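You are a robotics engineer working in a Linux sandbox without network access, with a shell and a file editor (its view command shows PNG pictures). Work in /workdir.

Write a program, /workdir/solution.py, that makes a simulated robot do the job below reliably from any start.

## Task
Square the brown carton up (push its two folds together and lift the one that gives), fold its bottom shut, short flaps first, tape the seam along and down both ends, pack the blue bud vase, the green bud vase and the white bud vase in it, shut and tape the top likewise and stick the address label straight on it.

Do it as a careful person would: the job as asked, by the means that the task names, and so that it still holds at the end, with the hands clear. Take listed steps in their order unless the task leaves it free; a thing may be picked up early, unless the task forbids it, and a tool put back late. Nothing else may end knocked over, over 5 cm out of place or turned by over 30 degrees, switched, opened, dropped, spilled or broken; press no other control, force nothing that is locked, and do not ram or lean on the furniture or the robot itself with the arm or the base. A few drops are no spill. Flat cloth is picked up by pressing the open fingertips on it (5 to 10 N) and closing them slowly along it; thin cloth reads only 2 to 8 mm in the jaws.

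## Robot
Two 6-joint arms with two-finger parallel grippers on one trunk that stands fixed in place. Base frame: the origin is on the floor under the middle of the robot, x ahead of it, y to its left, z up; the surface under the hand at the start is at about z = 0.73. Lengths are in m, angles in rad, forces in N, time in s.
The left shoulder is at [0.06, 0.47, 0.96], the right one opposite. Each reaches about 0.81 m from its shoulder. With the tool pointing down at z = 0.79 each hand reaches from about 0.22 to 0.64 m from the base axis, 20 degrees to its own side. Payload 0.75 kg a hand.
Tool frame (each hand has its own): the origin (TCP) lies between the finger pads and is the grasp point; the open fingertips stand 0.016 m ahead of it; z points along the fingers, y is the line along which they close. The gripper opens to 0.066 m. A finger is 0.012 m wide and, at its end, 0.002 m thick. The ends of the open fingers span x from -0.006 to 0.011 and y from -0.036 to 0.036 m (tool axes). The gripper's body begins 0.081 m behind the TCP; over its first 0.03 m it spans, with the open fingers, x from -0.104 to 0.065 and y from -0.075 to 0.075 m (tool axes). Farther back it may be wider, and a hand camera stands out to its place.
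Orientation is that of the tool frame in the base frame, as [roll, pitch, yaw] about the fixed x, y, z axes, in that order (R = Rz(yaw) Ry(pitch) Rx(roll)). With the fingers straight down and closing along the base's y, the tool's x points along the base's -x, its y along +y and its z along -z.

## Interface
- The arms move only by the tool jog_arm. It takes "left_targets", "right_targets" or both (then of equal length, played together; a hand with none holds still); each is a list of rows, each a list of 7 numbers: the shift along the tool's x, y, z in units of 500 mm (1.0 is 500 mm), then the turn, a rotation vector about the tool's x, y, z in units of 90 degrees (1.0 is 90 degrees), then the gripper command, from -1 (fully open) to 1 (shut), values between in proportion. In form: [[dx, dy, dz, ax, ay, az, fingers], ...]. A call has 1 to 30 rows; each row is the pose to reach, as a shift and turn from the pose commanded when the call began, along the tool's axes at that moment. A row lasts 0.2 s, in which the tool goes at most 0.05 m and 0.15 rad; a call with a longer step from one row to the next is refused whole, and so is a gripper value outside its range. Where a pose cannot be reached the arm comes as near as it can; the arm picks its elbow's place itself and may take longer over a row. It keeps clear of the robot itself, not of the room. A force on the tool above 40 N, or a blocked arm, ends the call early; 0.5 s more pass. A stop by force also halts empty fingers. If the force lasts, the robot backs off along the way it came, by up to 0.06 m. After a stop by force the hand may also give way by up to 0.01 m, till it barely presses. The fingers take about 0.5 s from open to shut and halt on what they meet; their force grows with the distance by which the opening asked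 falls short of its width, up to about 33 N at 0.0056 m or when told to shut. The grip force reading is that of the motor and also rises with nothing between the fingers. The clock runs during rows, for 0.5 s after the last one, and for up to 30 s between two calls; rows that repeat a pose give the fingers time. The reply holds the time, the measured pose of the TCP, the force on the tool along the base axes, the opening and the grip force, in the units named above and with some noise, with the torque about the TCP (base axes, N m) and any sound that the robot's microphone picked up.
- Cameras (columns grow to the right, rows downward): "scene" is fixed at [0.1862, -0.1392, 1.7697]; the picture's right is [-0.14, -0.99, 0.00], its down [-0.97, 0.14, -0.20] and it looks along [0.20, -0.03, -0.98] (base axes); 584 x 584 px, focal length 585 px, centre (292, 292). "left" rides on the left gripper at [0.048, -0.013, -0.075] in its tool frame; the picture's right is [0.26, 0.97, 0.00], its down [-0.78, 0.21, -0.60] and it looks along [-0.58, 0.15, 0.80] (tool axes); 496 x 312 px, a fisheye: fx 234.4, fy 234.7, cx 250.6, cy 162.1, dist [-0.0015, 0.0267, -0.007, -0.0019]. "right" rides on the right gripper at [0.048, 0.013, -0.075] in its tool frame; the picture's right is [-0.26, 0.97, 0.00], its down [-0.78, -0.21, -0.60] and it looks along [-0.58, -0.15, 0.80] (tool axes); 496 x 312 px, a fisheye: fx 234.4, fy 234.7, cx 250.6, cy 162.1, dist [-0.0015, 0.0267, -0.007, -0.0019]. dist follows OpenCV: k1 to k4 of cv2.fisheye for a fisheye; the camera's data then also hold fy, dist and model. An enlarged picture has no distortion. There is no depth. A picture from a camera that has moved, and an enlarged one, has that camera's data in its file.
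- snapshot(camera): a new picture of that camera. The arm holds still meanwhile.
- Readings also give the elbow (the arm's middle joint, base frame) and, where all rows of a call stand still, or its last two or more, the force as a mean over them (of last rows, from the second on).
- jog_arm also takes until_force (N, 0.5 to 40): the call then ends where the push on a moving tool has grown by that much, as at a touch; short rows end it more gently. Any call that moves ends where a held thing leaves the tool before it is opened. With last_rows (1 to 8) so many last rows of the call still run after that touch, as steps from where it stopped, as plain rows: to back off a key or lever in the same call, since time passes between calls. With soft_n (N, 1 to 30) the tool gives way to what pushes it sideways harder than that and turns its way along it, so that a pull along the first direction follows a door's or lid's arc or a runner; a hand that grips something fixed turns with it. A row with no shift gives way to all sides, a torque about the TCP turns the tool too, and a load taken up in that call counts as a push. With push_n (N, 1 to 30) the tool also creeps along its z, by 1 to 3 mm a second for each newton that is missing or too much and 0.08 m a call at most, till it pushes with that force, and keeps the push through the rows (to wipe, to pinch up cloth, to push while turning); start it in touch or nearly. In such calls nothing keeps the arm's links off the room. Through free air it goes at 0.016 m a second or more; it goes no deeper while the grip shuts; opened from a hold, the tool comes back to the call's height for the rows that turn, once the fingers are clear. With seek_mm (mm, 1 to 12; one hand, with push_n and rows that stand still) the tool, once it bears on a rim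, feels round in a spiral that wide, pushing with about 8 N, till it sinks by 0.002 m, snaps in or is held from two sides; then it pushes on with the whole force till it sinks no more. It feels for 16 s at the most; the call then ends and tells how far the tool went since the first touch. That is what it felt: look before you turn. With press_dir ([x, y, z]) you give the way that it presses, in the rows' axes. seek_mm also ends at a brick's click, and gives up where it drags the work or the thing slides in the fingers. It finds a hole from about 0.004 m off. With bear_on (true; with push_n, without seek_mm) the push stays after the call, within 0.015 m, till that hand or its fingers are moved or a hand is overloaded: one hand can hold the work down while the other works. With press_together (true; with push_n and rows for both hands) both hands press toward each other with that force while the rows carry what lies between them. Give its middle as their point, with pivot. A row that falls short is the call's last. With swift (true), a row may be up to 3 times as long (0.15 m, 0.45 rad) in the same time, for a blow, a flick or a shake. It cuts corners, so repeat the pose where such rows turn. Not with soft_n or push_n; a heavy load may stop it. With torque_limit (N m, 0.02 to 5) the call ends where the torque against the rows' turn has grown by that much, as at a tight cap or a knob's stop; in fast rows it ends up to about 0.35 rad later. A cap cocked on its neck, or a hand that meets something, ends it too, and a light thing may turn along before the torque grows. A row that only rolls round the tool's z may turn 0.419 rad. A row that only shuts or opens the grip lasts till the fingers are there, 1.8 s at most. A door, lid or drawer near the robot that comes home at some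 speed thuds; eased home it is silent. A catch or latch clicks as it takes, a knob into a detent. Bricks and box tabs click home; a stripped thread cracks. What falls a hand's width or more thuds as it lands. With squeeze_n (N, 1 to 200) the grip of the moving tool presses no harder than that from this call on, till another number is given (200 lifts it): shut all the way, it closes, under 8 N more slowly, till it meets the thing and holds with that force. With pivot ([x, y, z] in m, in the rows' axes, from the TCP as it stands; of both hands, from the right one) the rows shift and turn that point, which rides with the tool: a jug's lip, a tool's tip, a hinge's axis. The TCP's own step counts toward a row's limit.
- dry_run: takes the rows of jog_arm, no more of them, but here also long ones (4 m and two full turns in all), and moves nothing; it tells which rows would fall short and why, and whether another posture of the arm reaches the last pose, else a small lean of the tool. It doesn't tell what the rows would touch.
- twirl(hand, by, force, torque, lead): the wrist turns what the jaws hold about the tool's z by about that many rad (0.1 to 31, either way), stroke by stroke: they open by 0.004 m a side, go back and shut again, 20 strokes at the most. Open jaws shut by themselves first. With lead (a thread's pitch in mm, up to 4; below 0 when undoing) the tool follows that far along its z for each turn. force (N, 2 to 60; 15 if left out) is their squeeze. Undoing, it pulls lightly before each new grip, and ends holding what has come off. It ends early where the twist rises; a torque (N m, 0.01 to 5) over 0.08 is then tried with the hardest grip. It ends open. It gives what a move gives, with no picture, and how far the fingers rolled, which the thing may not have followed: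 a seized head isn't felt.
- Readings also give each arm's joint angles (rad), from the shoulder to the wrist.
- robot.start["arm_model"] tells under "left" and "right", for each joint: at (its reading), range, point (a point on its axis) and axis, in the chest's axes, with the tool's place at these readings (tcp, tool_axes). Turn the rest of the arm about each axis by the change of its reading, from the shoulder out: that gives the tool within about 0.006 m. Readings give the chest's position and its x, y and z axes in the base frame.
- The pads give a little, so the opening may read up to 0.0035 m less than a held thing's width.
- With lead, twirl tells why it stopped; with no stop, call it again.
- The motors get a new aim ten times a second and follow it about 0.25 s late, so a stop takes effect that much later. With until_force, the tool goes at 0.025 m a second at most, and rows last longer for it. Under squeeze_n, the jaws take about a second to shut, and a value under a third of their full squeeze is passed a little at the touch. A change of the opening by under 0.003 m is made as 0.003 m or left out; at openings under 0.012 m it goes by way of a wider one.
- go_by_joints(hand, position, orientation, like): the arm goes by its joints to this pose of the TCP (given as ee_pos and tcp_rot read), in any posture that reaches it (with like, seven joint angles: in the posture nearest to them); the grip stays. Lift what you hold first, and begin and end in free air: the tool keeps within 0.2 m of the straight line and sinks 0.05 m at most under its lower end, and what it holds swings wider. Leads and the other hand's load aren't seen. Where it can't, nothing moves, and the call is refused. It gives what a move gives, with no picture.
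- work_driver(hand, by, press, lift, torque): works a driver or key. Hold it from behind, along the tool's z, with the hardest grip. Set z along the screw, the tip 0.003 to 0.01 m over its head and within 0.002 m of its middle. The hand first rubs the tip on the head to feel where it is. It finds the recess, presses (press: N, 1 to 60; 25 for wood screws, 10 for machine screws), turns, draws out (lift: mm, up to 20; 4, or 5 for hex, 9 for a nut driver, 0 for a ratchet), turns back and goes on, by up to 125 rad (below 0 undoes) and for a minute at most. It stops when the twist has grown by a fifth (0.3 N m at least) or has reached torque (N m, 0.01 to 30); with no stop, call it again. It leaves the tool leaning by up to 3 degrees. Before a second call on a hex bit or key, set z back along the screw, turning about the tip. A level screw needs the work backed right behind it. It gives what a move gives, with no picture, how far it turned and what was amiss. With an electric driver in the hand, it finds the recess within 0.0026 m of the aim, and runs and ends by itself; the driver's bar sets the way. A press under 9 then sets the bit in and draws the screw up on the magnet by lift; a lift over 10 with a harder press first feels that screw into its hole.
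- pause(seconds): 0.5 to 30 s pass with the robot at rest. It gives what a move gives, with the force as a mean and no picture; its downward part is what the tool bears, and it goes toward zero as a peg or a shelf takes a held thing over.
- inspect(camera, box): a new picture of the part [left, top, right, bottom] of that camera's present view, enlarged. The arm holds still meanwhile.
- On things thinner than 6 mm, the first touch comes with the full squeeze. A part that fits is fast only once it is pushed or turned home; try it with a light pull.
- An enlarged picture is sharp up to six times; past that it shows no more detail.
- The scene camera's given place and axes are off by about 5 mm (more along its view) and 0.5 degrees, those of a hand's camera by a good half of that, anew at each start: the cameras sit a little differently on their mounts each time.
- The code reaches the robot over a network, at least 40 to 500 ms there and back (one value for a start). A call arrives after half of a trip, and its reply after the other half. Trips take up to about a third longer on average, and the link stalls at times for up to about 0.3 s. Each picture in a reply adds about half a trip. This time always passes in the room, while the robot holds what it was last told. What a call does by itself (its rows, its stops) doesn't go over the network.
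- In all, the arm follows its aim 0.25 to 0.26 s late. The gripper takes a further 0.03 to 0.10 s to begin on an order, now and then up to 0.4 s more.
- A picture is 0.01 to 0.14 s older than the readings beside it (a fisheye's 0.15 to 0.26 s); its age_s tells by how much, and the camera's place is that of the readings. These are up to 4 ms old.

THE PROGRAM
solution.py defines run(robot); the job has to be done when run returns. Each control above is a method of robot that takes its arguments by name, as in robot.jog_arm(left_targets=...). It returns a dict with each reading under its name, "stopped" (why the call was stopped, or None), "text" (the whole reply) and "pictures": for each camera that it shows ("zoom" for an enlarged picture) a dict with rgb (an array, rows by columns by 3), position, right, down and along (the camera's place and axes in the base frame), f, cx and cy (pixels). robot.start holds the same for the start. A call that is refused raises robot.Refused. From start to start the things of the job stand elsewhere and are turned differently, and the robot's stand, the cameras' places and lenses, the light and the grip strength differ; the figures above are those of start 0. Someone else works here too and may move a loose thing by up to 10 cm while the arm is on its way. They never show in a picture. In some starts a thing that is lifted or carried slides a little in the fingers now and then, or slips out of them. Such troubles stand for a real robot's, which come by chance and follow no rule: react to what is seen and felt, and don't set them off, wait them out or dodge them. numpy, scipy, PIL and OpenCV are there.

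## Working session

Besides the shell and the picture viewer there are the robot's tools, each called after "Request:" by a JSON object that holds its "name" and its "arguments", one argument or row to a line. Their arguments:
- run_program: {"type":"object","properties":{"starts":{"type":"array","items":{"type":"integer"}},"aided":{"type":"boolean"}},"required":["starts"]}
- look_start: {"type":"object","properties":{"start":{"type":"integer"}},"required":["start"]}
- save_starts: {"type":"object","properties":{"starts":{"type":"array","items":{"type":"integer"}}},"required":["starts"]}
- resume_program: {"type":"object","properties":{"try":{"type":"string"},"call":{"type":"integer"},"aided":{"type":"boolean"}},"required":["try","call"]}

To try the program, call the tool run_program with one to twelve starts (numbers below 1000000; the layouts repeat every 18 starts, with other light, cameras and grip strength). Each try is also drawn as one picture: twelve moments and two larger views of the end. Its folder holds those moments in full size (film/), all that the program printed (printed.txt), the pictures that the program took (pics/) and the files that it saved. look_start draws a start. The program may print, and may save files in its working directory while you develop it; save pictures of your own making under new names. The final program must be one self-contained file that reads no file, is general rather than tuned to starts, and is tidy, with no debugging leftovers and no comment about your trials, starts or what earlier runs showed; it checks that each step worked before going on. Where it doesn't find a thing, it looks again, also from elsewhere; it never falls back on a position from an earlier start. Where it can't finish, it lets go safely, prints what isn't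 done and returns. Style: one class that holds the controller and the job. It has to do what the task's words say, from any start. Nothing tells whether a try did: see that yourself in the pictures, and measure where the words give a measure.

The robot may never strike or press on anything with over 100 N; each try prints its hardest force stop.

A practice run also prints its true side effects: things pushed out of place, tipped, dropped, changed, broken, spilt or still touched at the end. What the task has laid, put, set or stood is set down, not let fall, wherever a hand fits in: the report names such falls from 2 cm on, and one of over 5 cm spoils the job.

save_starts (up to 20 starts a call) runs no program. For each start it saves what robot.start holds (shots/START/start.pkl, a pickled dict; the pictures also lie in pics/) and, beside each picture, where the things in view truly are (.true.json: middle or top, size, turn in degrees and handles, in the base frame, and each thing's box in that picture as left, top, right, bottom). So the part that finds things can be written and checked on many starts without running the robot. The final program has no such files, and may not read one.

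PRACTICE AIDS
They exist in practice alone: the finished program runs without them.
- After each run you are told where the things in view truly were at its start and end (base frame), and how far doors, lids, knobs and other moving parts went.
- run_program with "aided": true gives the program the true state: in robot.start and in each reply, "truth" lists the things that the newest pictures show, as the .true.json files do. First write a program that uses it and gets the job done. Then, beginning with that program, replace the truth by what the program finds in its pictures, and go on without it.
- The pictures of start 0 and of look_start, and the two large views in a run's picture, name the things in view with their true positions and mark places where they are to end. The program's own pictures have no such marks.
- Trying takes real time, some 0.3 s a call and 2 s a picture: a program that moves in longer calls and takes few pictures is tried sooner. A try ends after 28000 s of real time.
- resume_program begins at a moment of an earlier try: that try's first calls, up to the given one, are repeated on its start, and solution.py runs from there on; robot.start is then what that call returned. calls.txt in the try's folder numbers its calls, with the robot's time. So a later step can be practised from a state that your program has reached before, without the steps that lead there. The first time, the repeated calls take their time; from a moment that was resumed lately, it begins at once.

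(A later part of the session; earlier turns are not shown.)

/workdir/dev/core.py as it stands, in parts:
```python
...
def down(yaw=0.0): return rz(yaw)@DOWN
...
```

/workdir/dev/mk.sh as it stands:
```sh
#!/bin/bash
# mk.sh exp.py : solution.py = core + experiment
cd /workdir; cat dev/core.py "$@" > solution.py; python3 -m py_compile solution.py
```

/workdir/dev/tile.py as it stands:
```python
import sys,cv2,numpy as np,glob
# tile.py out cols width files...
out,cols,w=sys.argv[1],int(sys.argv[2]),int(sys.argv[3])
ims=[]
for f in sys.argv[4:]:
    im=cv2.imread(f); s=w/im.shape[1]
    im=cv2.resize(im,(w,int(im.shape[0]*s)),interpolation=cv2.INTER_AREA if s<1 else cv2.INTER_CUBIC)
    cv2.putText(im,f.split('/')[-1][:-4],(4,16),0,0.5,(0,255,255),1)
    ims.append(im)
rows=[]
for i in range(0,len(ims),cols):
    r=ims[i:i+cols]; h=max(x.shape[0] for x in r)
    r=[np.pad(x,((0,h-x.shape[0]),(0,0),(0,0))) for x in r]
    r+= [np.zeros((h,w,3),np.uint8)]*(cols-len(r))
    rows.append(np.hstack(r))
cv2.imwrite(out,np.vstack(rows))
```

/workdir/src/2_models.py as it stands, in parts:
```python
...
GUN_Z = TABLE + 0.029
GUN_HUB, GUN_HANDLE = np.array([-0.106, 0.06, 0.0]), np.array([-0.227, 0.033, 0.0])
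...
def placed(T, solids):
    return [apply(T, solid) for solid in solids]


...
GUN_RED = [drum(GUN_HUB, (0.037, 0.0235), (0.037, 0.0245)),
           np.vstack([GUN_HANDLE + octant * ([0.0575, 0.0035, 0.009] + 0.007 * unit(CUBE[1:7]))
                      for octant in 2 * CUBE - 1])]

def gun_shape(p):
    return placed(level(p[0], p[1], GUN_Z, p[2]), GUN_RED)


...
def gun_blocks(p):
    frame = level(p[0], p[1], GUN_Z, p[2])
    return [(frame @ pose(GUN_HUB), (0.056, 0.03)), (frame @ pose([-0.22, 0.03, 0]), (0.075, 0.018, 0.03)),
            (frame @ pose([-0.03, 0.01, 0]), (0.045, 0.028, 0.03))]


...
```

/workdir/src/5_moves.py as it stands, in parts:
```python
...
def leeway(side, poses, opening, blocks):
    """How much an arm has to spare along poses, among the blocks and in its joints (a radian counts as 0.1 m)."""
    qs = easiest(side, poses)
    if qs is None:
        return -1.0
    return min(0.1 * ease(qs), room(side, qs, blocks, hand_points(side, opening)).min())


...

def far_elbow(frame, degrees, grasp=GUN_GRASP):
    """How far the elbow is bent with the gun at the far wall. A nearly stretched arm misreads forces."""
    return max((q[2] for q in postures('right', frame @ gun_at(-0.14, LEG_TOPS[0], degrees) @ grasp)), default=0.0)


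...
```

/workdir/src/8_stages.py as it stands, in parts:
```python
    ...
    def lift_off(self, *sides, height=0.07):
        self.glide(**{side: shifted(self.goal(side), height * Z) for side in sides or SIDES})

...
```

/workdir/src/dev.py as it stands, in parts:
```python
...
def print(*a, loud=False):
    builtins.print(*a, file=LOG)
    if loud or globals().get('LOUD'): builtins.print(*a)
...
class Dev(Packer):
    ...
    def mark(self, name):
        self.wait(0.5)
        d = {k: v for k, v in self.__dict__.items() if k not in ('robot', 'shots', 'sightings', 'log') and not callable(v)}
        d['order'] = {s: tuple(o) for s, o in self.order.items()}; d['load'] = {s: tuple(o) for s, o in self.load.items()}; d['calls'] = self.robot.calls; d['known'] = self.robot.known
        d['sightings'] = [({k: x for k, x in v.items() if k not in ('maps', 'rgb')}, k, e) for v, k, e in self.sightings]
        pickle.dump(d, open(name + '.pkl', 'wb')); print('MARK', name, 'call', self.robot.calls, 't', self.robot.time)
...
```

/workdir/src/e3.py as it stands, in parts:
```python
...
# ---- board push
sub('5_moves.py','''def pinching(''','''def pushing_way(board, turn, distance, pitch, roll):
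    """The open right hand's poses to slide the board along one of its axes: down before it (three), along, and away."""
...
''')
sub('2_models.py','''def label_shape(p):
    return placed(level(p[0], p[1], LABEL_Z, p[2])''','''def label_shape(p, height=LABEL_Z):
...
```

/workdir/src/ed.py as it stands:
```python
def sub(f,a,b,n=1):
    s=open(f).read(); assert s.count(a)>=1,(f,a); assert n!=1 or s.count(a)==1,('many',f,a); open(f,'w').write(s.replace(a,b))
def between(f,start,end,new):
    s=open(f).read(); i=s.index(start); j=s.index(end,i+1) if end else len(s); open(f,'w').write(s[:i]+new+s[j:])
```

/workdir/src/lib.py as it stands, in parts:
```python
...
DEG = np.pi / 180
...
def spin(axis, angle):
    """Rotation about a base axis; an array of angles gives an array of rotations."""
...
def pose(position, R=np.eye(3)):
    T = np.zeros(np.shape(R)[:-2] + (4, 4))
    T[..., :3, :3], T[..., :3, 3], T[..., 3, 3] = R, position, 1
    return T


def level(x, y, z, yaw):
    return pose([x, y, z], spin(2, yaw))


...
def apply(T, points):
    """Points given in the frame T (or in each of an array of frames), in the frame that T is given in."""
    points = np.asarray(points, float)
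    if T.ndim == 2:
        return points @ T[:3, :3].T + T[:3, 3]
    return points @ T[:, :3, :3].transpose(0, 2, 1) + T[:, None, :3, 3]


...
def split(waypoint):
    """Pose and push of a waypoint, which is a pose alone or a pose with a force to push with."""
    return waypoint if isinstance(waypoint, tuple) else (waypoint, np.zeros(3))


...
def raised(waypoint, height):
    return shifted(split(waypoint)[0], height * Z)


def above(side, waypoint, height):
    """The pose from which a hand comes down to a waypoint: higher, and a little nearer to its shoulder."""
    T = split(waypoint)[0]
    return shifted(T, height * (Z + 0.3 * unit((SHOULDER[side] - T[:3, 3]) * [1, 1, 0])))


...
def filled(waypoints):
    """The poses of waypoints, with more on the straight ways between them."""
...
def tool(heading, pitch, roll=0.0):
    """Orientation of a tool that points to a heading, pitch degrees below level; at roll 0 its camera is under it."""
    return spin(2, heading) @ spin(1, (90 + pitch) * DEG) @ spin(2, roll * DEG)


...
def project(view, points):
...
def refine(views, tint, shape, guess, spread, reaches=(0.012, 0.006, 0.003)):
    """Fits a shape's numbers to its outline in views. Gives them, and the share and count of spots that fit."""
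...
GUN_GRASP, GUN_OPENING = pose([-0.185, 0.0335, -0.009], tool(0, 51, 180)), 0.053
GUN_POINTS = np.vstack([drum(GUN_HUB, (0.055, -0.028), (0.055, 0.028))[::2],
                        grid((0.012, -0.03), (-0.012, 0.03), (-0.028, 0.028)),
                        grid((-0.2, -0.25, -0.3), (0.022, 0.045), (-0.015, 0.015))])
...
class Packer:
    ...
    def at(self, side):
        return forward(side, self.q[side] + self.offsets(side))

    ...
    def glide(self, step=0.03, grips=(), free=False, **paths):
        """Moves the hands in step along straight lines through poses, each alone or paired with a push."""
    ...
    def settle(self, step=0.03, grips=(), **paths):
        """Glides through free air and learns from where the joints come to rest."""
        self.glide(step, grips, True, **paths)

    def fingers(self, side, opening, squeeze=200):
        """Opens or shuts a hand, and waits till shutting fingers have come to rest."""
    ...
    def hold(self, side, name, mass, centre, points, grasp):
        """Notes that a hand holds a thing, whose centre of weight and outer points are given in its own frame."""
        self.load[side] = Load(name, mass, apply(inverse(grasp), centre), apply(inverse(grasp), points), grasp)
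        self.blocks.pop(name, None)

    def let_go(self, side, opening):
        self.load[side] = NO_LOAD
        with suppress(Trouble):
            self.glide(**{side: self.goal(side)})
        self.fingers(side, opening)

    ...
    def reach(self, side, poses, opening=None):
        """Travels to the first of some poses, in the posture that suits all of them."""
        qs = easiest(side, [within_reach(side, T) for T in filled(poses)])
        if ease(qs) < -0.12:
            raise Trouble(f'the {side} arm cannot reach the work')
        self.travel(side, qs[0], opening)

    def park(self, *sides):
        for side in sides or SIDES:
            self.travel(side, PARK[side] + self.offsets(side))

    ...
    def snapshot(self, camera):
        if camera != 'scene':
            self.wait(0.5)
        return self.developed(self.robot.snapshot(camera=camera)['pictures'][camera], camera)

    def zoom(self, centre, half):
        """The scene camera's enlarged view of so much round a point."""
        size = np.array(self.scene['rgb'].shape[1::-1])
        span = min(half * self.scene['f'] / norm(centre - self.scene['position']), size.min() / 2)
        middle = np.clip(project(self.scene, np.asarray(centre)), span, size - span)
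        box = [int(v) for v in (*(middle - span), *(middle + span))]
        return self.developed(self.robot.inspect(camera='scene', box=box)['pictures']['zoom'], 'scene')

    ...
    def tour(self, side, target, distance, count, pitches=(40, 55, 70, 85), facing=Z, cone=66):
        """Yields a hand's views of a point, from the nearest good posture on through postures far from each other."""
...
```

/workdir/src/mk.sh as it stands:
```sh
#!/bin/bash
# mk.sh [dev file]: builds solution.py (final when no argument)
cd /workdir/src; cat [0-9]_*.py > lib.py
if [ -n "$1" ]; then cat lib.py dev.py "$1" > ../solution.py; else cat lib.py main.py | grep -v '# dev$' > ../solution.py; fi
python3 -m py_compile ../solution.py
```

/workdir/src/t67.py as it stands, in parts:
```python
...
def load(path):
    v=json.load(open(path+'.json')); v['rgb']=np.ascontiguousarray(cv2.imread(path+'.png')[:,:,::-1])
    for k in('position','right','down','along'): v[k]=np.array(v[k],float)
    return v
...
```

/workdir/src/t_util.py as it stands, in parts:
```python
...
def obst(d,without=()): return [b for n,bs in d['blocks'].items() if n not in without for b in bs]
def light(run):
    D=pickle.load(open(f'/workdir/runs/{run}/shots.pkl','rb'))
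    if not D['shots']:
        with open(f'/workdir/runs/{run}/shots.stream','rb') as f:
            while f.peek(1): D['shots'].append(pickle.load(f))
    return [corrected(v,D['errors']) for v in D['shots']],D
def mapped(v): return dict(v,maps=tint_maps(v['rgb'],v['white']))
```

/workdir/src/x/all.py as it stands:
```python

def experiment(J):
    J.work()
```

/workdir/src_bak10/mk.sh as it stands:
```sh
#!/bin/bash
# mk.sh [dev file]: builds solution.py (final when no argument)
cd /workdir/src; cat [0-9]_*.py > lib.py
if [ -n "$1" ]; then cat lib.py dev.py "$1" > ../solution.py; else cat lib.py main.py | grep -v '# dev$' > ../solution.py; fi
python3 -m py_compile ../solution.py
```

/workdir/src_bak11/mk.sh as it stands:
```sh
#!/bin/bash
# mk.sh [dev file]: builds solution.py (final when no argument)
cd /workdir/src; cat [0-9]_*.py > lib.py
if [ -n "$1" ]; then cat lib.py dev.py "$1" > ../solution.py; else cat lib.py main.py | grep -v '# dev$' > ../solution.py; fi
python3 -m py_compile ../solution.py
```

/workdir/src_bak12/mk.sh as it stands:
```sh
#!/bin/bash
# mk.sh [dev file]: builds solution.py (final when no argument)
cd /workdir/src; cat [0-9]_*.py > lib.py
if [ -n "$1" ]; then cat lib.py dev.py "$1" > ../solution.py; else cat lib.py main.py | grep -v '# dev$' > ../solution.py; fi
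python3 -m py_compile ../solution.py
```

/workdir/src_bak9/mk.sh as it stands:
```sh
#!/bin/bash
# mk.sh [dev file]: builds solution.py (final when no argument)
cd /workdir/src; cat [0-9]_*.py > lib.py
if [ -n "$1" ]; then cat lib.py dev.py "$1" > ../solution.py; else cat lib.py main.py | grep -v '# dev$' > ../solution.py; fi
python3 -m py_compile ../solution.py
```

```bash
cd /workdir/src; python3 - <<'EOF'
from ed import *
sub('5_moves.py','''def far_elbow(''','''def on_handle(degrees, roll):
    """The right hand on the end of the gun's handle. It points to the nose, from so far round on the red side."""
    return pose([-0.255, 0.0335, 0], tool(0, degrees, roll))


def hanging_way(place, pitch, roll):
    """That hand's poses down to a lying gun (three), and up till the gun hangs from it."""
    side = -1 if place[3] else 1
    low, upright = (gun_frame(place) @ on_handle(side * degrees, roll) for degrees in (pitch, 90))
    return [raised(low, 0.1), raised(low, 0.04), low, raised(low, 0.15), above('right', upright, 0.3)]


def laying_way(place, roll):
    """That hand's poses to swing the hanging gun's nose ahead, to stand it on the table and to lower the handle."""
    nose, hand = np.array([0.012, 0, -0.028]), on_handle(55, roll)
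    arc = [pose(nose + spin(1, up * DEG) @ (hand[:3, 3] - nose), hand[:3, :3]) for up in range(70, -1, -10)]
    start = pose(arc[0][:3, 3] + 0.05 * Z, tool(0, 85, roll))
    return [gun_frame(place) @ T for T in (start, raised(arc[0], 0.05), *arc)]


def far_elbow(''')
sub('2_models.py','''def gun_shape(p):
    return placed(level(p[0], p[1], GUN_Z, p[2]), GUN_RED)
''','''def gun_frame(p):
    """Frame of a lying gun: x, y, yaw and, if there is a fourth number, whether its red side is down."""
    return level(p[0], p[1], GUN_Z, p[2]) @ pose(0 * Z, spin(0, np.pi * any(p[3:])))


def gun_shape(p):
    return placed(gun_frame(p), GUN_RED)
''')
sub('2_models.py','''    frame = level(p[0], p[1], GUN_Z, p[2])
    return [(frame @ pose(GUN_HUB)''','''    frame = gun_frame(p)
    return [(frame @ pose(GUN_HUB)''')
EOF
./mk.sh x/all.py; cat > t69.py <<'EOF'
from t_util import *
for f in sorted(glob.glob('/workdir/runs/1[23][3569]_*/m1.pkl')):
    d=pickle.load(open(f,'rb')); g=d['gun']; B=obst(d,['gun','carton'])
    print(f.split('/')[-2],g*[1,1,1/DEG],'wall',d['blocks']['wall'][0][0][1,3]+.5 if 'wall' in d['blocks'] else None,'edge %.2f'%d['edge'],'lay',[round(leeway('right',filled(laying_way(g,r)),0.02,B),3) for r in (0,180)],
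      'hang',[[round(leeway('right',filled(hanging_way([*g,f],p,r)),0.05,B),3) for r in (0,180) for p in (90,60)] for f in (0,1)])
EOF
python3 t69.py
```

```text
123_start4024 [ 0.561 -0.516 17.688] wall None edge 0.24 lay [np.float64(0.007), np.float64(-0.027)] hang [[np.float64(0.035), np.float64(0.015), np.float64(0.035), np.float64(-0.026)], [np.float64(0.044), np.float64(0.021), np.float64(0.044), np.float64(0.038)]]
123_start4025 [ 0.566 -0.673 22.163] wall None edge 0.24 lay [np.float64(0.052), np.float64(0.052)] hang [[np.float64(0.056), np.float64(0.06), np.float64(0.056), np.float64(0.06)], [np.float64(0.061), np.float64(0.059), np.float64(0.061), np.float64(0.059)]]
123_start4026 [ 0.51  -0.722 -7.698] wall None edge 0.21 lay [np.float64(-0.003), np.float64(-0.012)] hang [[np.float64(0.017), np.float64(-0.002), np.float64(0.037), np.float64(-0.012)], [np.float64(0.045), np.float64(0.027), np.float64(0.045), np.float64(0.027)]]
123_start4027 [  0.567  -0.67  -12.873] wall None edge 0.26 lay [np.float64(-0.006), np.float64(-0.011)] hang [[np.float64(0.039), np.float64(0.001), np.float64(0.008), np.float64(-0.009)], [np.float64(0.03), np.float64(-0.012), np.float64(0.043), np.float64(0.02)]]
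123_start4028 [ 0.568 -0.573 -8.809] wall None edge 0.27 lay [-0.01, np.float64(-0.064)] hang [[np.float64(0.034), -0.01, np.float64(-0.005), np.float64(-0.093)], [np.float64(0.013), np.float64(-0.023), np.float64(0.036), np.float64(-0.001)]]
123_start4029 [ 0.554 -0.594 -1.626] wall None edge 0.24 lay [np.float64(-0.007), np.float64(-0.035)] hang [[np.float64(0.033), np.float64(-0.002), np.float64(0.022), np.float64(-0.032)], [np.float64(0.037), np.float64(-0.032), np.float64(0.038), np.float64(0.008)]]
129_start4042 [ 0.561 -0.516 17.903] wall None edge 0.24 lay [np.float64(0.007), np.float64(-0.027)] hang [[np.float64(0.035), np.float64(0.015), np.float64(0.035), np.float64(-0.026)], [np.float64(0.044), np.float64(0.022), np.float64(0.044), np.float64(0.039)]]
129_start4043 [ 0.568 -0.672 22.444] wall None edge 0.24 lay [np.float64(0.051), np.float64(0.051)] hang [[np.float64(0.057), np.float64(0.06), np.float64(0.057), np.float64(0.06)], [np.float64(0.06), np.float64(0.058), np.float64(0.06), np.float64(0.058)]]
129_start4044 [ 0.512 -0.72  -8.48 ] wall None edge 0.22 lay [np.float64(-0.01), np.float64(-0.02)] hang [[np.float64(0.019), np.float64(-0.009), np.float64(0.036), np.float64(-0.019)], [np.float64(0.044), np.float64(0.024), np.float64(0.044), np.float64(0.024)]]
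129_start4045 [  0.564  -0.672 -14.275] wall None edge 0.26 lay [np.float64(-0.007), np.float64(-0.011)] hang [[np.float64(0.039), np.float64(-0.001), np.float64(0.004), np.float64(-0.009)], [np.float64(0.027), np.float64(-0.014), np.float64(0.042), np.float64(0.018)]]
129_start4046 [ 0.568 -0.572 -8.902] wall None edge 0.26 lay [-0.01, np.float64(-0.073)] hang [[np.float64(0.034), -0.01, np.float64(-0.004), np.float64(-0.101)], [np.float64(0.012), np.float64(-0.024), np.float64(0.035), np.float64(-0.001)]]
129_start4047 [ 0.554 -0.595 -1.986] wall None edge 0.24 lay [np.float64(-0.007), np.float64(-0.035)] hang [[np.float64(0.033), np.float64(-0.002), np.float64(0.021), np.float64(-0.032)], [np.float64(0.037), np.float64(-0.032), np.float64(0.038), np.float64(0.008)]]
133_start4030 [ 0.589 -0.522  3.689] wall None edge 0.24 lay [np.float64(-0.008), np.float64(-0.011)] hang [[np.float64(0.037), np.float64(-0.001), np.float64(0.011), np.float64(-0.001)], [np.float64(0.033), np.float64(0.003), np.float64(0.041), np.float64(0.021)]]
133_start4031 [ 0.629 -0.588  5.39 ] wall None edge 0.29 lay [np.float64(0.02), np.float64(0.013)] hang [[np.float64(0.048), np.float64(0.021), np.float64(0.034), np.float64(0.018)], [np.float64(0.051), np.float64(0.027), np.float64(0.055), np.float64(0.028)]]
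133_start4032 [  0.568  -0.692 -17.73 ] wall None edge 0.27 lay [np.float64(-0.007), np.float64(-0.011)] hang [[np.float64(0.041), -0.01, np.float64(-0.001), np.float64(-0.123)], [np.float64(0.021), np.float64(-0.01), np.float64(0.044), np.float64(0.014)]]
133_start4033 [  0.641  -0.607 -16.608] wall None edge 0.25 lay [np.float64(-0.006), np.float64(-0.006)] hang [[np.float64(0.051), np.float64(0.007), np.float64(0.011), np.float64(0.007)], [np.float64(-0.008), np.float64(-0.011), np.float64(0.05), -0.01]]
133_start4034 [ 0.654 -0.533 12.286] wall None edge 0.29 lay [np.float64(0.009), np.float64(0.009)] hang [[np.float64(0.051), np.float64(0.022), np.float64(0.037), np.float64(0.022)], [np.float64(0.053), np.float64(0.029), np.float64(0.059), np.float64(0.029)]]
133_start4035 [ 0.612 -0.643 -9.06 ] wall None edge 0.29 lay [np.float64(-0.0), np.float64(0.001)] hang [[np.float64(0.046), np.float64(0.004), np.float64(0.007), np.float64(0.004)], [np.float64(0.027), np.float64(0.006), np.float64(0.049), np.float64(0.016)]]
135_start4036 [ 0.621 -0.668  3.588] wall None edge 0.28 lay [np.float64(0.014), np.float64(0.014)] hang [[np.float64(0.053), np.float64(0.029), np.float64(0.051), np.float64(0.017)], [np.float64(0.062), np.float64(0.036), np.float64(0.062), np.float64(0.036)]]
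135_start4037 [  0.578  -0.506 -16.242] wall None edge 0.26 lay [np.float64(0.009), np.float64(-0.011)] hang [[np.float64(0.04), np.float64(0.026), np.float64(0.04), np.float64(0.003)], [np.float64(0.021), np.float64(-0.01), np.float64(0.035), np.float64(0.001)]]
135_start4038 [  0.557  -0.587 -11.084] wall None edge 0.25 lay [-0.01, np.float64(-0.083)] hang [[np.float64(0.033), -0.01, np.float64(-0.003), np.float64(-0.317)], [np.float64(0.012), np.float64(-0.032), np.float64(0.034), np.float64(-0.003)]]
135_start4039 [ 0.574 -0.665  9.607] wall None edge 0.21 lay [np.float64(0.045), np.float64(0.045)] hang [[np.float64(0.047), np.float64(0.039), np.float64(0.047), np.float64(0.039)], [np.float64(0.058), np.float64(0.048), np.float64(0.058), np.float64(0.048)]]
135_start4040 [ 0.567 -0.531  9.231] wall None edge 0.27 lay [np.float64(-0.007), np.float64(-0.026)] hang [[np.float64(0.034), np.float64(0.006), np.float64(0.034), np.float64(-0.025)], [np.float64(0.04), np.float64(-0.014), np.float64(0.04), np.float64(0.028)]]
135_start4041 [ 0.589 -0.438 -2.819] wall None edge 0.26 lay [np.float64(-0.001), np.float64(-0.011)] hang [[np.float64(0.039), np.float64(0.011), np.float64(0.024), np.float64(0.003)], [np.float64(0.0), np.float64(-0.001), np.float64(0.036), np.float64(-0.005)]]
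136_start4048 [ 0.591 -0.522  3.799] wall -0.812841462255204 edge 0.24 lay [np.float64(-0.007), np.float64(-0.011)] hang [[np.float64(0.037), np.float64(0.0), np.float64(0.011), np.float64(0.001)], [np.float64(0.033), np.float64(0.003), np.float64(0.041), np.float64(0.022)]]
136_start4049 [ 0.628 -0.589  4.795] wall -0.9491174797612896 edge 0.29 lay [np.float64(0.019), np.float64(0.013)] hang [[np.float64(0.047), np.float64(0.02), np.float64(0.033), np.float64(0.018)], [np.float64(0.05), np.float64(0.025), np.float64(0.054), np.float64(0.028)]]
136_start4050 [  0.568  -0.693 -18.025] wall -0.9389643435020592 edge 0.27 lay [np.float64(-0.007), np.float64(-0.011)] hang [[np.float64(0.041), -0.01, np.float64(-0.002), np.float64(-0.12)], [np.float64(0.02), np.float64(-0.01), np.float64(0.044), np.float64(0.013)]]
136_start4055 [  0.58   -0.506 -16.244] wall -0.8305408637788525 edge 0.26 lay [np.float64(0.01), np.float64(-0.011)] hang [[np.float64(0.04), np.float64(0.027), np.float64(0.04), np.float64(0.003)], [np.float64(0.021), np.float64(-0.008), np.float64(0.035), np.float64(0.002)]]
136_start4059 [ 0.588 -0.442 -3.31 ] wall -0.7707460829260038 edge 0.26 lay [np.float64(-0.002), np.float64(-0.011)] hang [[np.float64(0.039), np.float64(0.011), np.float64(0.024), np.float64(0.002)], [np.float64(0.0), np.float64(-0.002), np.float64(0.036), np.float64(-0.005)]]
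136_start4062 [ 0.512 -0.722 -7.45 ] wall -0.972991735927667 edge 0.21 lay [np.float64(-0.002), np.float64(-0.011)] hang [[np.float64(0.018), np.float64(-0.001), np.float64(0.037), np.float64(-0.01)], [np.float64(0.045), np.float64(0.028), np.float64(0.045), np.float64(0.028)]]
```

```bash
cd /workdir/src; python3 - <<'EOF'
from ed import *
between('5_moves.py','def hanging_way(','def far_elbow(','''def hanging_way(place, pitch, roll):
    """That hand's poses down to a lying gun (three), and up till the gun hangs from it."""
    low, high = (gun_frame(place) @ on_handle(-each if place[3] else each, roll) for each in (pitch, 75))
    return [raised(low, 0.1), raised(low, 0.04), low, raised(low, 0.12), raised(high, 0.3)]


def laying_way(place, roll):
    """That hand's poses to stand the hanging gun on its nose, which leans ahead, and to lower the handle."""
    nose, end = np.array([0.012, 0, -0.028]), on_handle(0, roll)[:3, 3]
    arc = [gun_frame(place) @ pose(nose + spin(1, up * DEG) @ (end - nose), tool(0, 86 - 0.3 * up, roll))
           for up in range(70, -1, -10)]
    return [raised(arc[0], 0.05), *arc]


''')
EOF
./mk.sh x/all.py; sed -i 's/round(leeway/float(round(leeway/g; s/B),3)/B),3))/g; s/(90,60)/(88,72)/; s/1\[23\]\[3569\]_/13[356]_/' t69.py; python3 t69.py | cut -c1-200
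```

```text
133_start4030 [ 0.589 -0.522  3.689] wall None edge 0.24 lay [0.027, 0.007] hang [[0.032, -0.0, 0.012, -0.0], [0.035, 0.009, 0.036, 0.009]]
133_start4031 [ 0.629 -0.588  5.39 ] wall None edge 0.29 lay [0.039, 0.026] hang [[0.043, 0.013, 0.036, 0.013], [0.05, 0.024, 0.05, 0.024]]
133_start4032 [  0.568  -0.692 -17.73 ] wall None edge 0.27 lay [0.031, -0.002] hang [[0.036, -0.004, -0.0, -0.004], [0.022, -0.002, 0.039, 0.005]]
133_start4033 [  0.641  -0.607 -16.608] wall None edge 0.25 lay [0.042, 0.007] hang [[0.046, 0.007, 0.012, 0.007], [-0.008, -0.008, 0.045, 0.003]]
133_start4034 [ 0.654 -0.533 12.286] wall None edge 0.29 lay [0.043, 0.029] hang [[0.047, 0.016, 0.039, 0.016], [0.055, 0.028, 0.055, 0.028]]
133_start4035 [ 0.612 -0.643 -9.06 ] wall None edge 0.29 lay [0.036, 0.004] hang [[0.041, 0.001, 0.008, 0.001], [0.028, 0.011, 0.045, 0.011]]
135_start4036 [ 0.621 -0.668  3.588] wall None edge 0.28 lay [0.044, 0.041] hang [[0.048, 0.023, 0.048, 0.023], [0.058, 0.035, 0.058, 0.035]]
135_start4037 [  0.578  -0.506 -16.242] wall None edge 0.26 lay [0.031, 0.031] hang [[0.035, 0.012, 0.035, 0.012], [0.022, -0.002, 0.03, 0.004]]
135_start4038 [  0.557  -0.587 -11.084] wall None edge 0.25 lay [0.023, -0.004] hang [[0.028, -0.01, -0.003, -0.032], [0.013, -0.002, 0.029, 0.001]]
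135_start4039 [ 0.574 -0.665  9.607] wall None edge 0.21 lay [0.041, 0.041] hang [[0.044, 0.029, 0.044, 0.029], [0.056, 0.042, 0.056, 0.042]]
135_start4040 [ 0.567 -0.531  9.231] wall None edge 0.27 lay [0.025, 0.025] hang [[0.029, 0.008, 0.029, -0.002], [0.036, -0.002, 0.036, 0.017]]
135_start4041 [ 0.589 -0.438 -2.819] wall None edge 0.26 lay [0.03, 0.018] hang [[0.034, 0.005, 0.025, 0.005], [0.001, -0.079, 0.031, -0.01]]
136_start4048 [ 0.591 -0.522  3.799] wall -0.812841462255204 edge 0.24 lay [0.027, 0.007] hang [[0.032, -0.0, 0.012, -0.0], [0.035, 0.009, 0.037, 0.009]]
136_start4049 [ 0.628 -0.589  4.795] wall -0.9491174797612896 edge 0.29 lay [0.038, 0.025] hang [[0.043, 0.012, 0.035, 0.012], [0.05, 0.023, 0.05, 0.023]]
136_start4050 [  0.568  -0.693 -18.025] wall -0.9389643435020592 edge 0.27 lay [0.031, -0.003] hang [[0.036, -0.005, -0.001, -0.005], [0.022, -0.002, 0.039, 0.005]]
136_start4055 [  0.58   -0.506 -16.244] wall -0.8305408637788525 edge 0.26 lay [0.032, 0.032] hang [[0.036, 0.012, 0.036, 0.012], [0.022, 0.0, 0.03, 0.004]]
136_start4059 [ 0.588 -0.442 -3.31 ] wall -0.7707460829260038 edge 0.26 lay [0.029, 0.018] hang [[0.034, 0.005, 0.026, 0.005], [0.001, -0.075, 0.031, -0.01]]
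136_start4062 [ 0.512 -0.722 -7.45 ] wall -0.972991735927667 edge 0.21 lay [0.012, 0.029] hang [[0.015, 0.001, 0.033, -0.002], [0.042, 0.026, 0.042, 0.026]]
```

```bash
cd /workdir/src; cat > x/g1.py <<'EOF'
STATE='136_start4048/m1'
LOUD=0
def gun(J,tag):
    J.zoom(np.array([0.45,-0.5,0.8]),0.3)
    for t in J.robot.things:
        if t['name']=='red tape gun':
            r=J.robot.last
            print(tag,np.round(t['centre'],3),'h',np.round(t['handles'][0],3),'tilt',t['tilt'],'yaw',t['yaw'],t['foot_top_z'],'tcp',J.at('right')[:3,3],'open',J.opening['right'],np.round(r['right_force']),loud=True)
def cycle(J,place,roll,lay_roll,squeeze):
    way=hanging_way(place,88,roll)
    J.reach('right',way,GUN_OPENING)
    J.settle(0.015,right=way[1]); J.snapshot('right'); J.settle(0.01,right=way[2])
    J.fingers('right',0,squeeze); gun(J,'shut')
    J.hold('right','hanging gun',0.4,[-0.11,0.04,0],GUN_POINTS,on_handle(0,roll))
    J.glide(0.012,right=way[3]); gun(J,'half'); J.snapshot('right')
    J.glide(0.012,right=way[4]); gun(J,'hang'); J.snapshot('right')
    way=laying_way(J.gun,lay_roll)
    J.reach('right',way); gun(J,'ready'); J.snapshot('right')
    J.glide(0.012,right=way[1:4]); gun(J,'50')
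    J.glide(0.012,right=way[4:]); gun(J,'down'); J.snapshot('right')
    J.let_go('right',GUN_OPENING); J.lift_off('right',height=0.1); gun(J,'laid')
def experiment(J):
    print(J.gun,loud=True); gun(J,'start')
    cycle(J,[*J.gun,0],0,180,15)
    J.tag='flipped'
    for v in J.tour('right',[*(J.gun[:2]-[0.13,0.02]),GUN_Z],0.36,5,(60,72,85)): pass
    J.park(); gun(J,'parked')
    J.mark('flipped')
EOF
./mk.sh x/g1.py
```

```text
(no output)
```

Request:
{"name": "resume_program", "arguments": {
  "try": "136_start4048",
  "call": 73,
  "aided": true
}}

```text
start 4048: the program ran to its end; ended at 181 s after 59 calls; force stops 0; side effects: none; picture: runs/144_start4048/film.png
truly, at the start (base frame, m): brown carton middle [0.457, -0.114, 0.732], turned -125.0 degrees; bud vase middle [0.313, 0.179, 0.777], turned 133.0 degrees; brown carton inside top [0.422, -0.09, 0.798], turned -125.0 degrees; bud vase middle [0.384, 0.114, 0.777], turned 133.0 degrees; bud vase middle [0.405, 0.206, 0.777], turned 133.0 degrees; address label middle [0.55, 0.105, 0.805], turned -88.0 degrees; brown carton back bottom flap middle [0.316, -0.174, 0.74], turned to 0.0 degrees (shut 90.0, open 0.0); brown carton front bottom flap middle [0.39, -0.067, 0.732], turned to 0.0 degrees (shut 90.0, open 0.0); brown carton left bottom flap middle [0.413, -0.041, 0.738], turned to 0.0 degrees (shut 90.0, open 0.0); brown carton back wall middle [0.383, -0.221, 0.74], turned to 178.0 degrees (shut 90.0, open 0.0); vase board middle [0.377, 0.173, 0.736], turned -47.0 degrees; brown carton left wall middle [0.477, -0.085, 0.738], turned to 2.0 degrees (shut 90.0, open 0.0); brown carton back top flap middle [0.45, -0.267, 0.74], turned to 0.0 degrees (shut 90.0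, open 0.0); brown carton front top flap middle [0.524, -0.16, 0.732], turned to 0.0 degrees (shut 90.0, open 0.0); brown carton left top flap middle [0.54, -0.129, 0.738], turned to 0.0 degrees (shut 90.0, open 0.0); label feeder middle [0.582, 0.106, 0.767], turned -88.0 degrees
truly, at the end (base frame, m): brown carton middle [0.457, -0.114, 0.732], turned -125.0 degrees; bud vase middle [0.313, 0.179, 0.777], turned 133.0 degrees; brown carton inside top [0.422, -0.09, 0.798], turned -125.0 degrees; bud vase middle [0.384, 0.114, 0.777], turned 133.0 degrees; bud vase middle [0.405, 0.206, 0.777], turned 133.0 degrees; address label middle [0.55, 0.105, 0.805], turned -88.0 degrees; brown carton back bottom flap middle [0.316, -0.174, 0.74], turned to 0.0 degrees (shut 90.0, open 0.0); brown carton right wall middle [0.363, -0.25, 0.734], turned to 2.0 degrees (shut 90.0, open 0.0); brown carton back wall middle [0.383, -0.221, 0.74], turned to 178.0 degrees (shut 90.0, open 0.0); vase board middle [0.377, 0.173, 0.736], turned -47.0 degrees; brown carton back top flap middle [0.45, -0.267, 0.74], turned to 0.0 degrees (shut 90.0, open 0.0); brown carton front bottom flap middle [0.39, -0.067, 0.732], turned to 0.0 degrees (shut 90.0, open 0.0); brown carton left bottom flap middle [0.413, -0.041, 0.738], turned to 0.0 degrees (shut 90.0, open 0.0); brown carton left wall middle [0.477, -0.085, 0.738], turned to 2.0 degrees (shut 90.0, open 0.0)
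truly, parts that move: brown carton back bottom flap turns from 90 (shut) to 0 (open) degrees: 0 at the start, 0 to 0 on the way, 0 at the end; brown carton front bottom flap turns from 90 (shut) to 0 (open) degrees: 0 at the start, 0 to 0 on the way, 0 at the end; brown carton left bottom flap turns from 90 (shut) to 0 (open) degrees: 0 at the start, 0 to 0 on the way, 0 at the end; brown carton back wall turns from 90 (shut) to 0 (open) degrees: 178 at the start, 178 to 178 on the way, 178 at the end; brown carton left wall turns from 90 (shut) to 0 (open) degrees: 2 at the start, 2 to 2 on the way, 2 at the end; brown carton back top flap turns from 90 (shut) to 0 (open) degrees: 0 at the start, 0 to 0 on the way, 0 at the end; brown carton front top flap turns from 90 (shut) to 0 (open) degrees: 0 at the start, 0 to 0 on the way, 0 at the end; brown carton left top flap turns from 90 (shut) to 0 (open) degrees: 0 at the start, 0 to 0 on the way, 0 at the end
[ 0.591 -0.522  0.066]
start [ 0.433 -0.485  0.759] h [ 0.341 -0.508  0.759] tilt 0 yaw 4.0 [0.73, 0.788] tcp [ 0.285 -0.381  0.973] open 0.066 [-1.  1.  4.]
shut [ 0.433 -0.485  0.759] h [ 0.34  -0.508  0.759] tilt 0 yaw 4.0 [0.73, 0.788] tcp [ 0.334 -0.507  0.758] open 0.0218 [5. 0. 6.]
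half [ 0.427 -0.488  0.825] h [ 0.346 -0.51   0.869] tilt 28 yaw 3.0 [0.726, 0.924] tcp [ 0.335 -0.508  0.88 ] open 0.0218 [  1.  -0. -11.]
hang [ 0.341 -0.492  0.932] h [ 0.339 -0.51   1.025] tilt 88 yaw 1.0 [0.777, 1.086] tcp [ 0.336 -0.507  1.059] open 0.0218 [  2.   1. -12.]
ready [ 0.537 -0.507  0.919] h [ 0.525 -0.494  1.013] tilt 97 yaw 19.0 [0.761, 1.078] tcp [ 0.54  -0.491  1.048] open 0.0227 [-3. -1. -0.]
50 [ 0.501 -0.486  0.857] h [ 0.457 -0.496  0.941] tilt 118 yaw 32.0 [0.698, 1.017] tcp [ 0.456 -0.499  0.968] open 0.0296 [ 9. -1.  6.]
down [ 0.443 -0.516  0.757] h [ 0.348 -0.507  0.751] tilt 176 yaw 5.0 [0.718, 0.797] tcp [ 0.335 -0.507  0.76 ] open 0.022 [ 0. -0. 10.]
laid [ 0.443 -0.516  0.757] h [ 0.348 -0.506  0.751] tilt 176 yaw 5.0 [0.717, 0.798] tcp [ 0.334 -0.507  0.859] open 0.0529 [-2. -1. -8.]
end 180.4 calls 132 real 47 step 1 MB 155
```

```bash
cd /workdir; P=runs/144_start4048/pics; ls $P | grep png | tr '\n' ' '; python3 dev/tile.py view/a.png 4 400 $(ls $P/*.png | grep -v 000 | head -20); grep MARK runs/144_start4048/log.txt
```

```text
091_zoom.png 097_right.png 102_zoom.png 104_zoom.png 107_right.png 109_zoom.png 111_right.png 116_zoom.png 118_right.png 121_zoom.png 123_zoom.png 125_right.png 130_zoom.png 134_right.png 141_right.png 145_right.png 149_right.png 154_right.png 157_zoom.png MARK flipped call 132 t 180.4
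```

View /workdir/view/a.png

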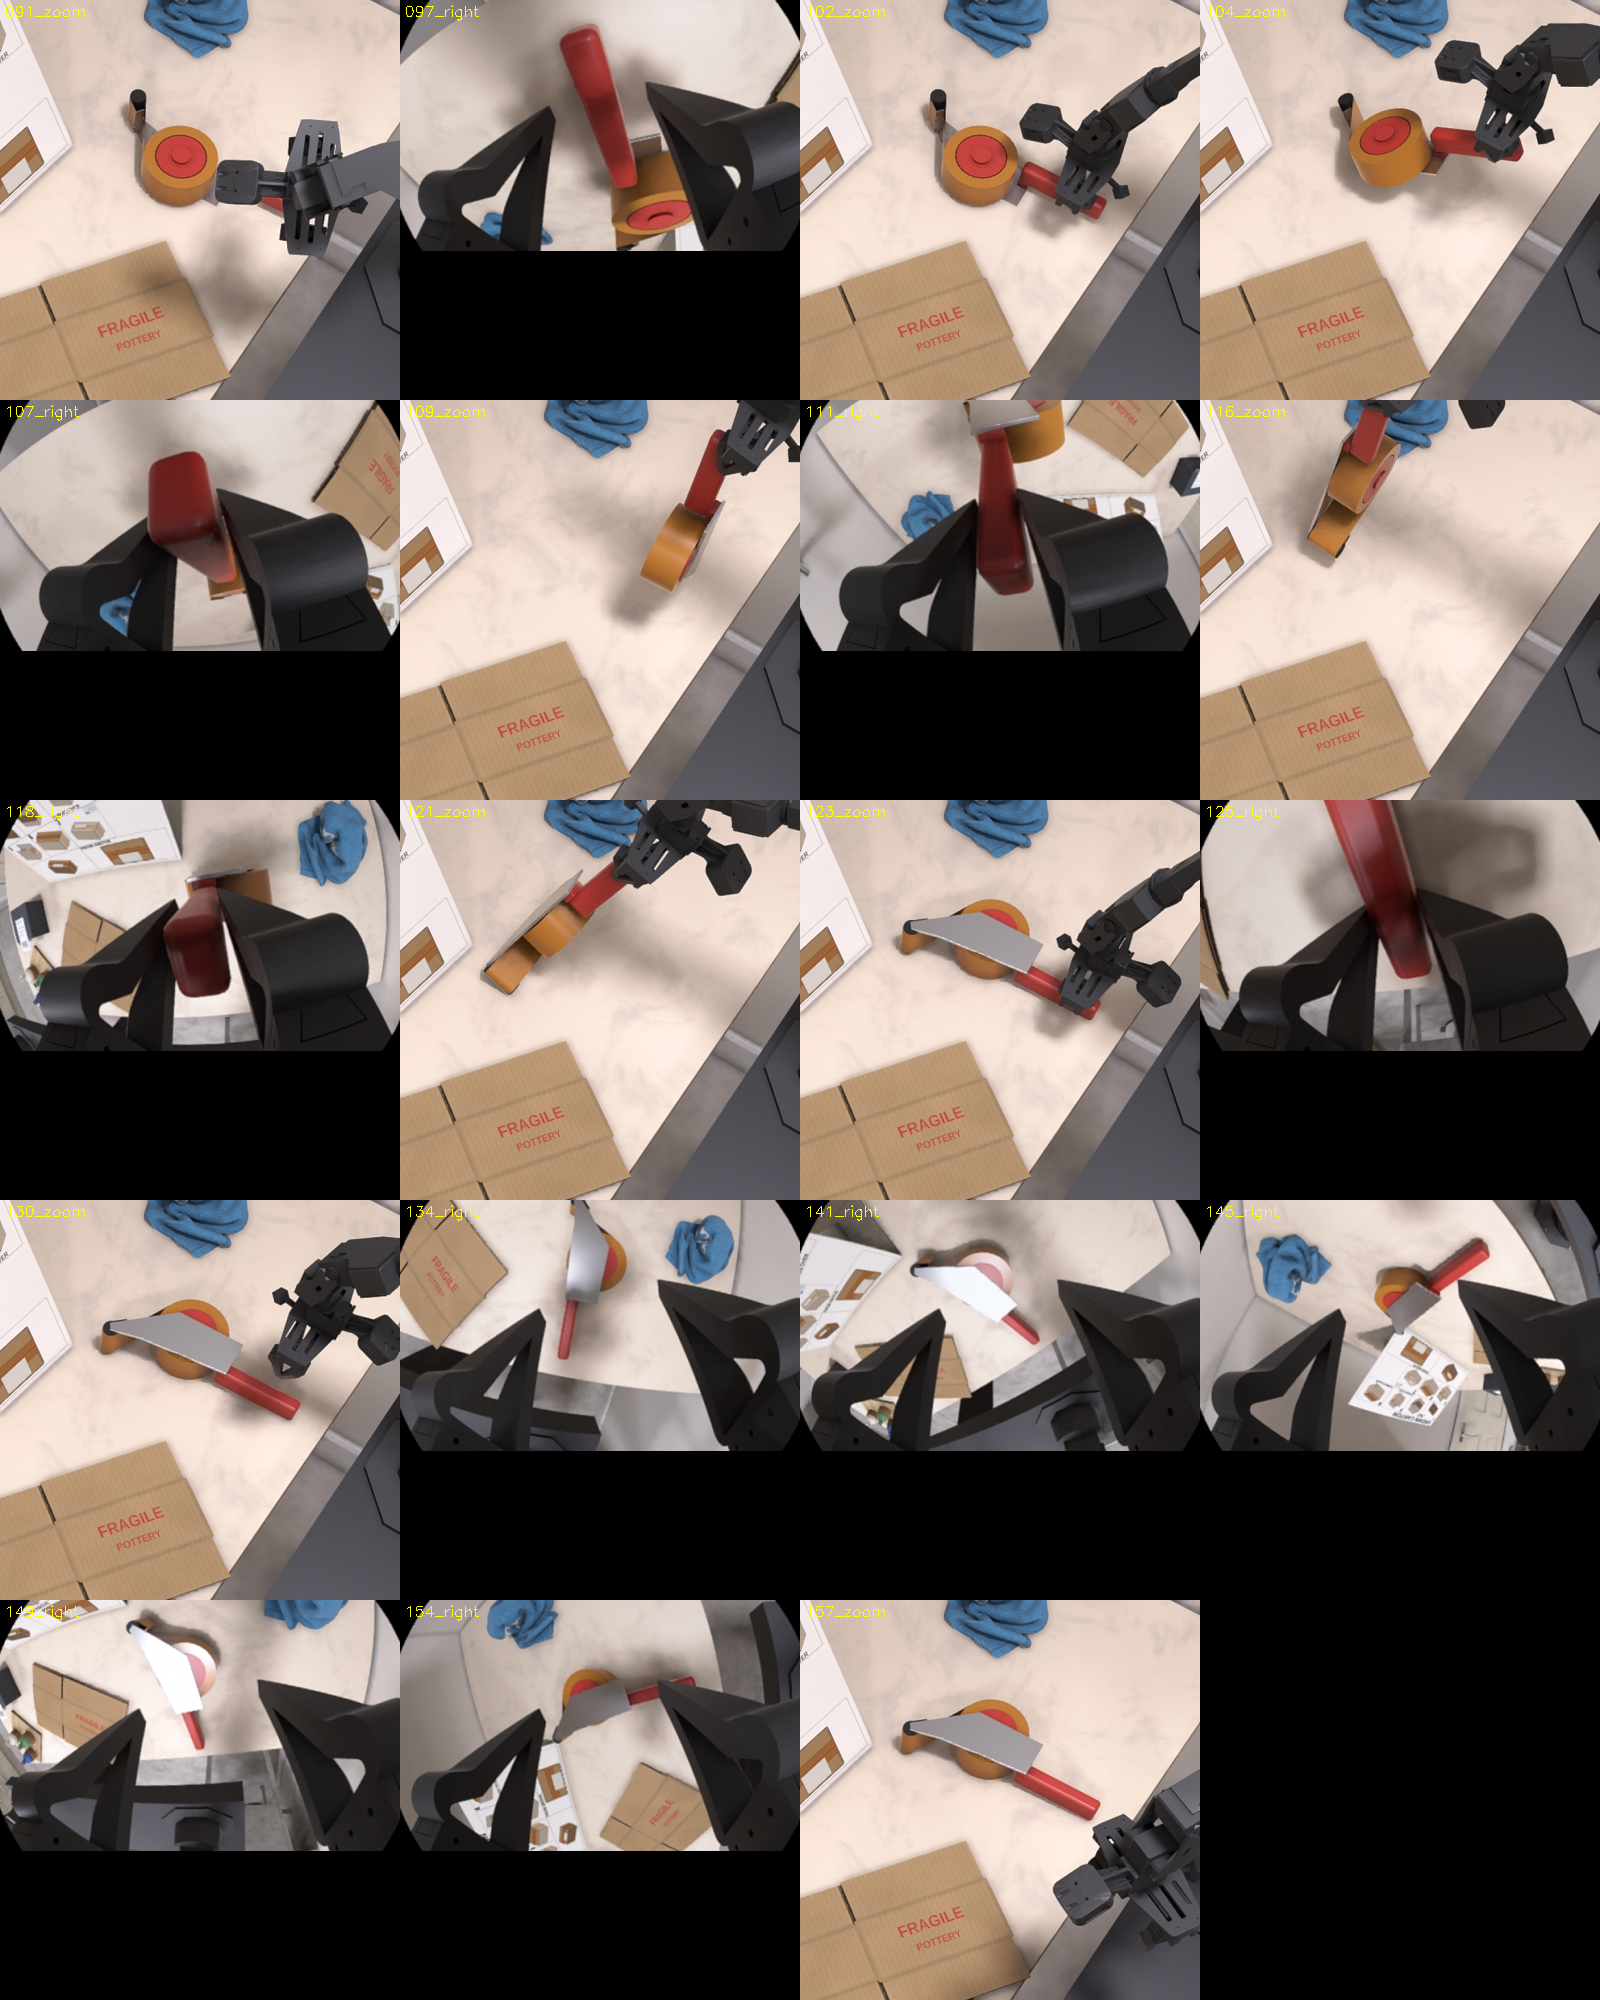

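```bash
cd /workdir/src; cat > t70.py <<'EOF'
from t_util import *
V,D=light('144_start4048')
v=V[-1]; g=[t for t in v['truth'] if t['name']=='red tape gun'][0]; print(g)
vs=[mapped(x) for x in V[-6:]]
def handle(p): return placed(gun_frame([*p,1])@pose([0,0,0.008]),GUN_RED[1:])
p0=[0.585,-0.455,5*DEG]
p,sh,h=refine(vs,'red',handle,p0,[0.02,0.02,0.1],(0.02,0.012,0.006,0.003)); print(p,sh,h)
F=gun_frame([*p,1])
xs,ys=np.meshgrid(np.arange(-0.32,0.04,0.0004),np.arange(0.13,-0.04,-0.0004))
ims=[]
for x in (vs[-1],vs[0]):
    px=project(x,apply(F,np.stack([xs,ys,np.full_like(xs,-0.025)],-1).reshape(-1,3))).reshape(*xs.shape,2).astype(np.float32)
    im=cv2.remap(np.ascontiguousarray(x['rgb'][:,:,::-1]),px,None,cv2.INTER_LINEAR)
    im[::50,:]=(255,0,0); im[:,::50]=(255,0,0)
    cv2.circle(im,(int((-0.106+0.32)/0.0004),int((0.13-0.06)/0.0004)),int(0.037/0.0004),(0,255,0),1)
    ims.append(im)
cv2.imwrite('/workdir/view/a.png',np.vstack(ims))
EOF
python3 t70.py
```

```text
Traceback (most recent call last):
  File "/workdir/src/t70.py", line 3, in <module>
    v=V[-1]; g=[t for t in v['truth'] if t['name']=='red tape gun'][0]; print(g)
               ~~~~~~~~~~~~~~~~~~~~~~~~~~~~~~~~~~~~~~~~~~~~~~~~~~~~^^^
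IndexError: list index out of range
```

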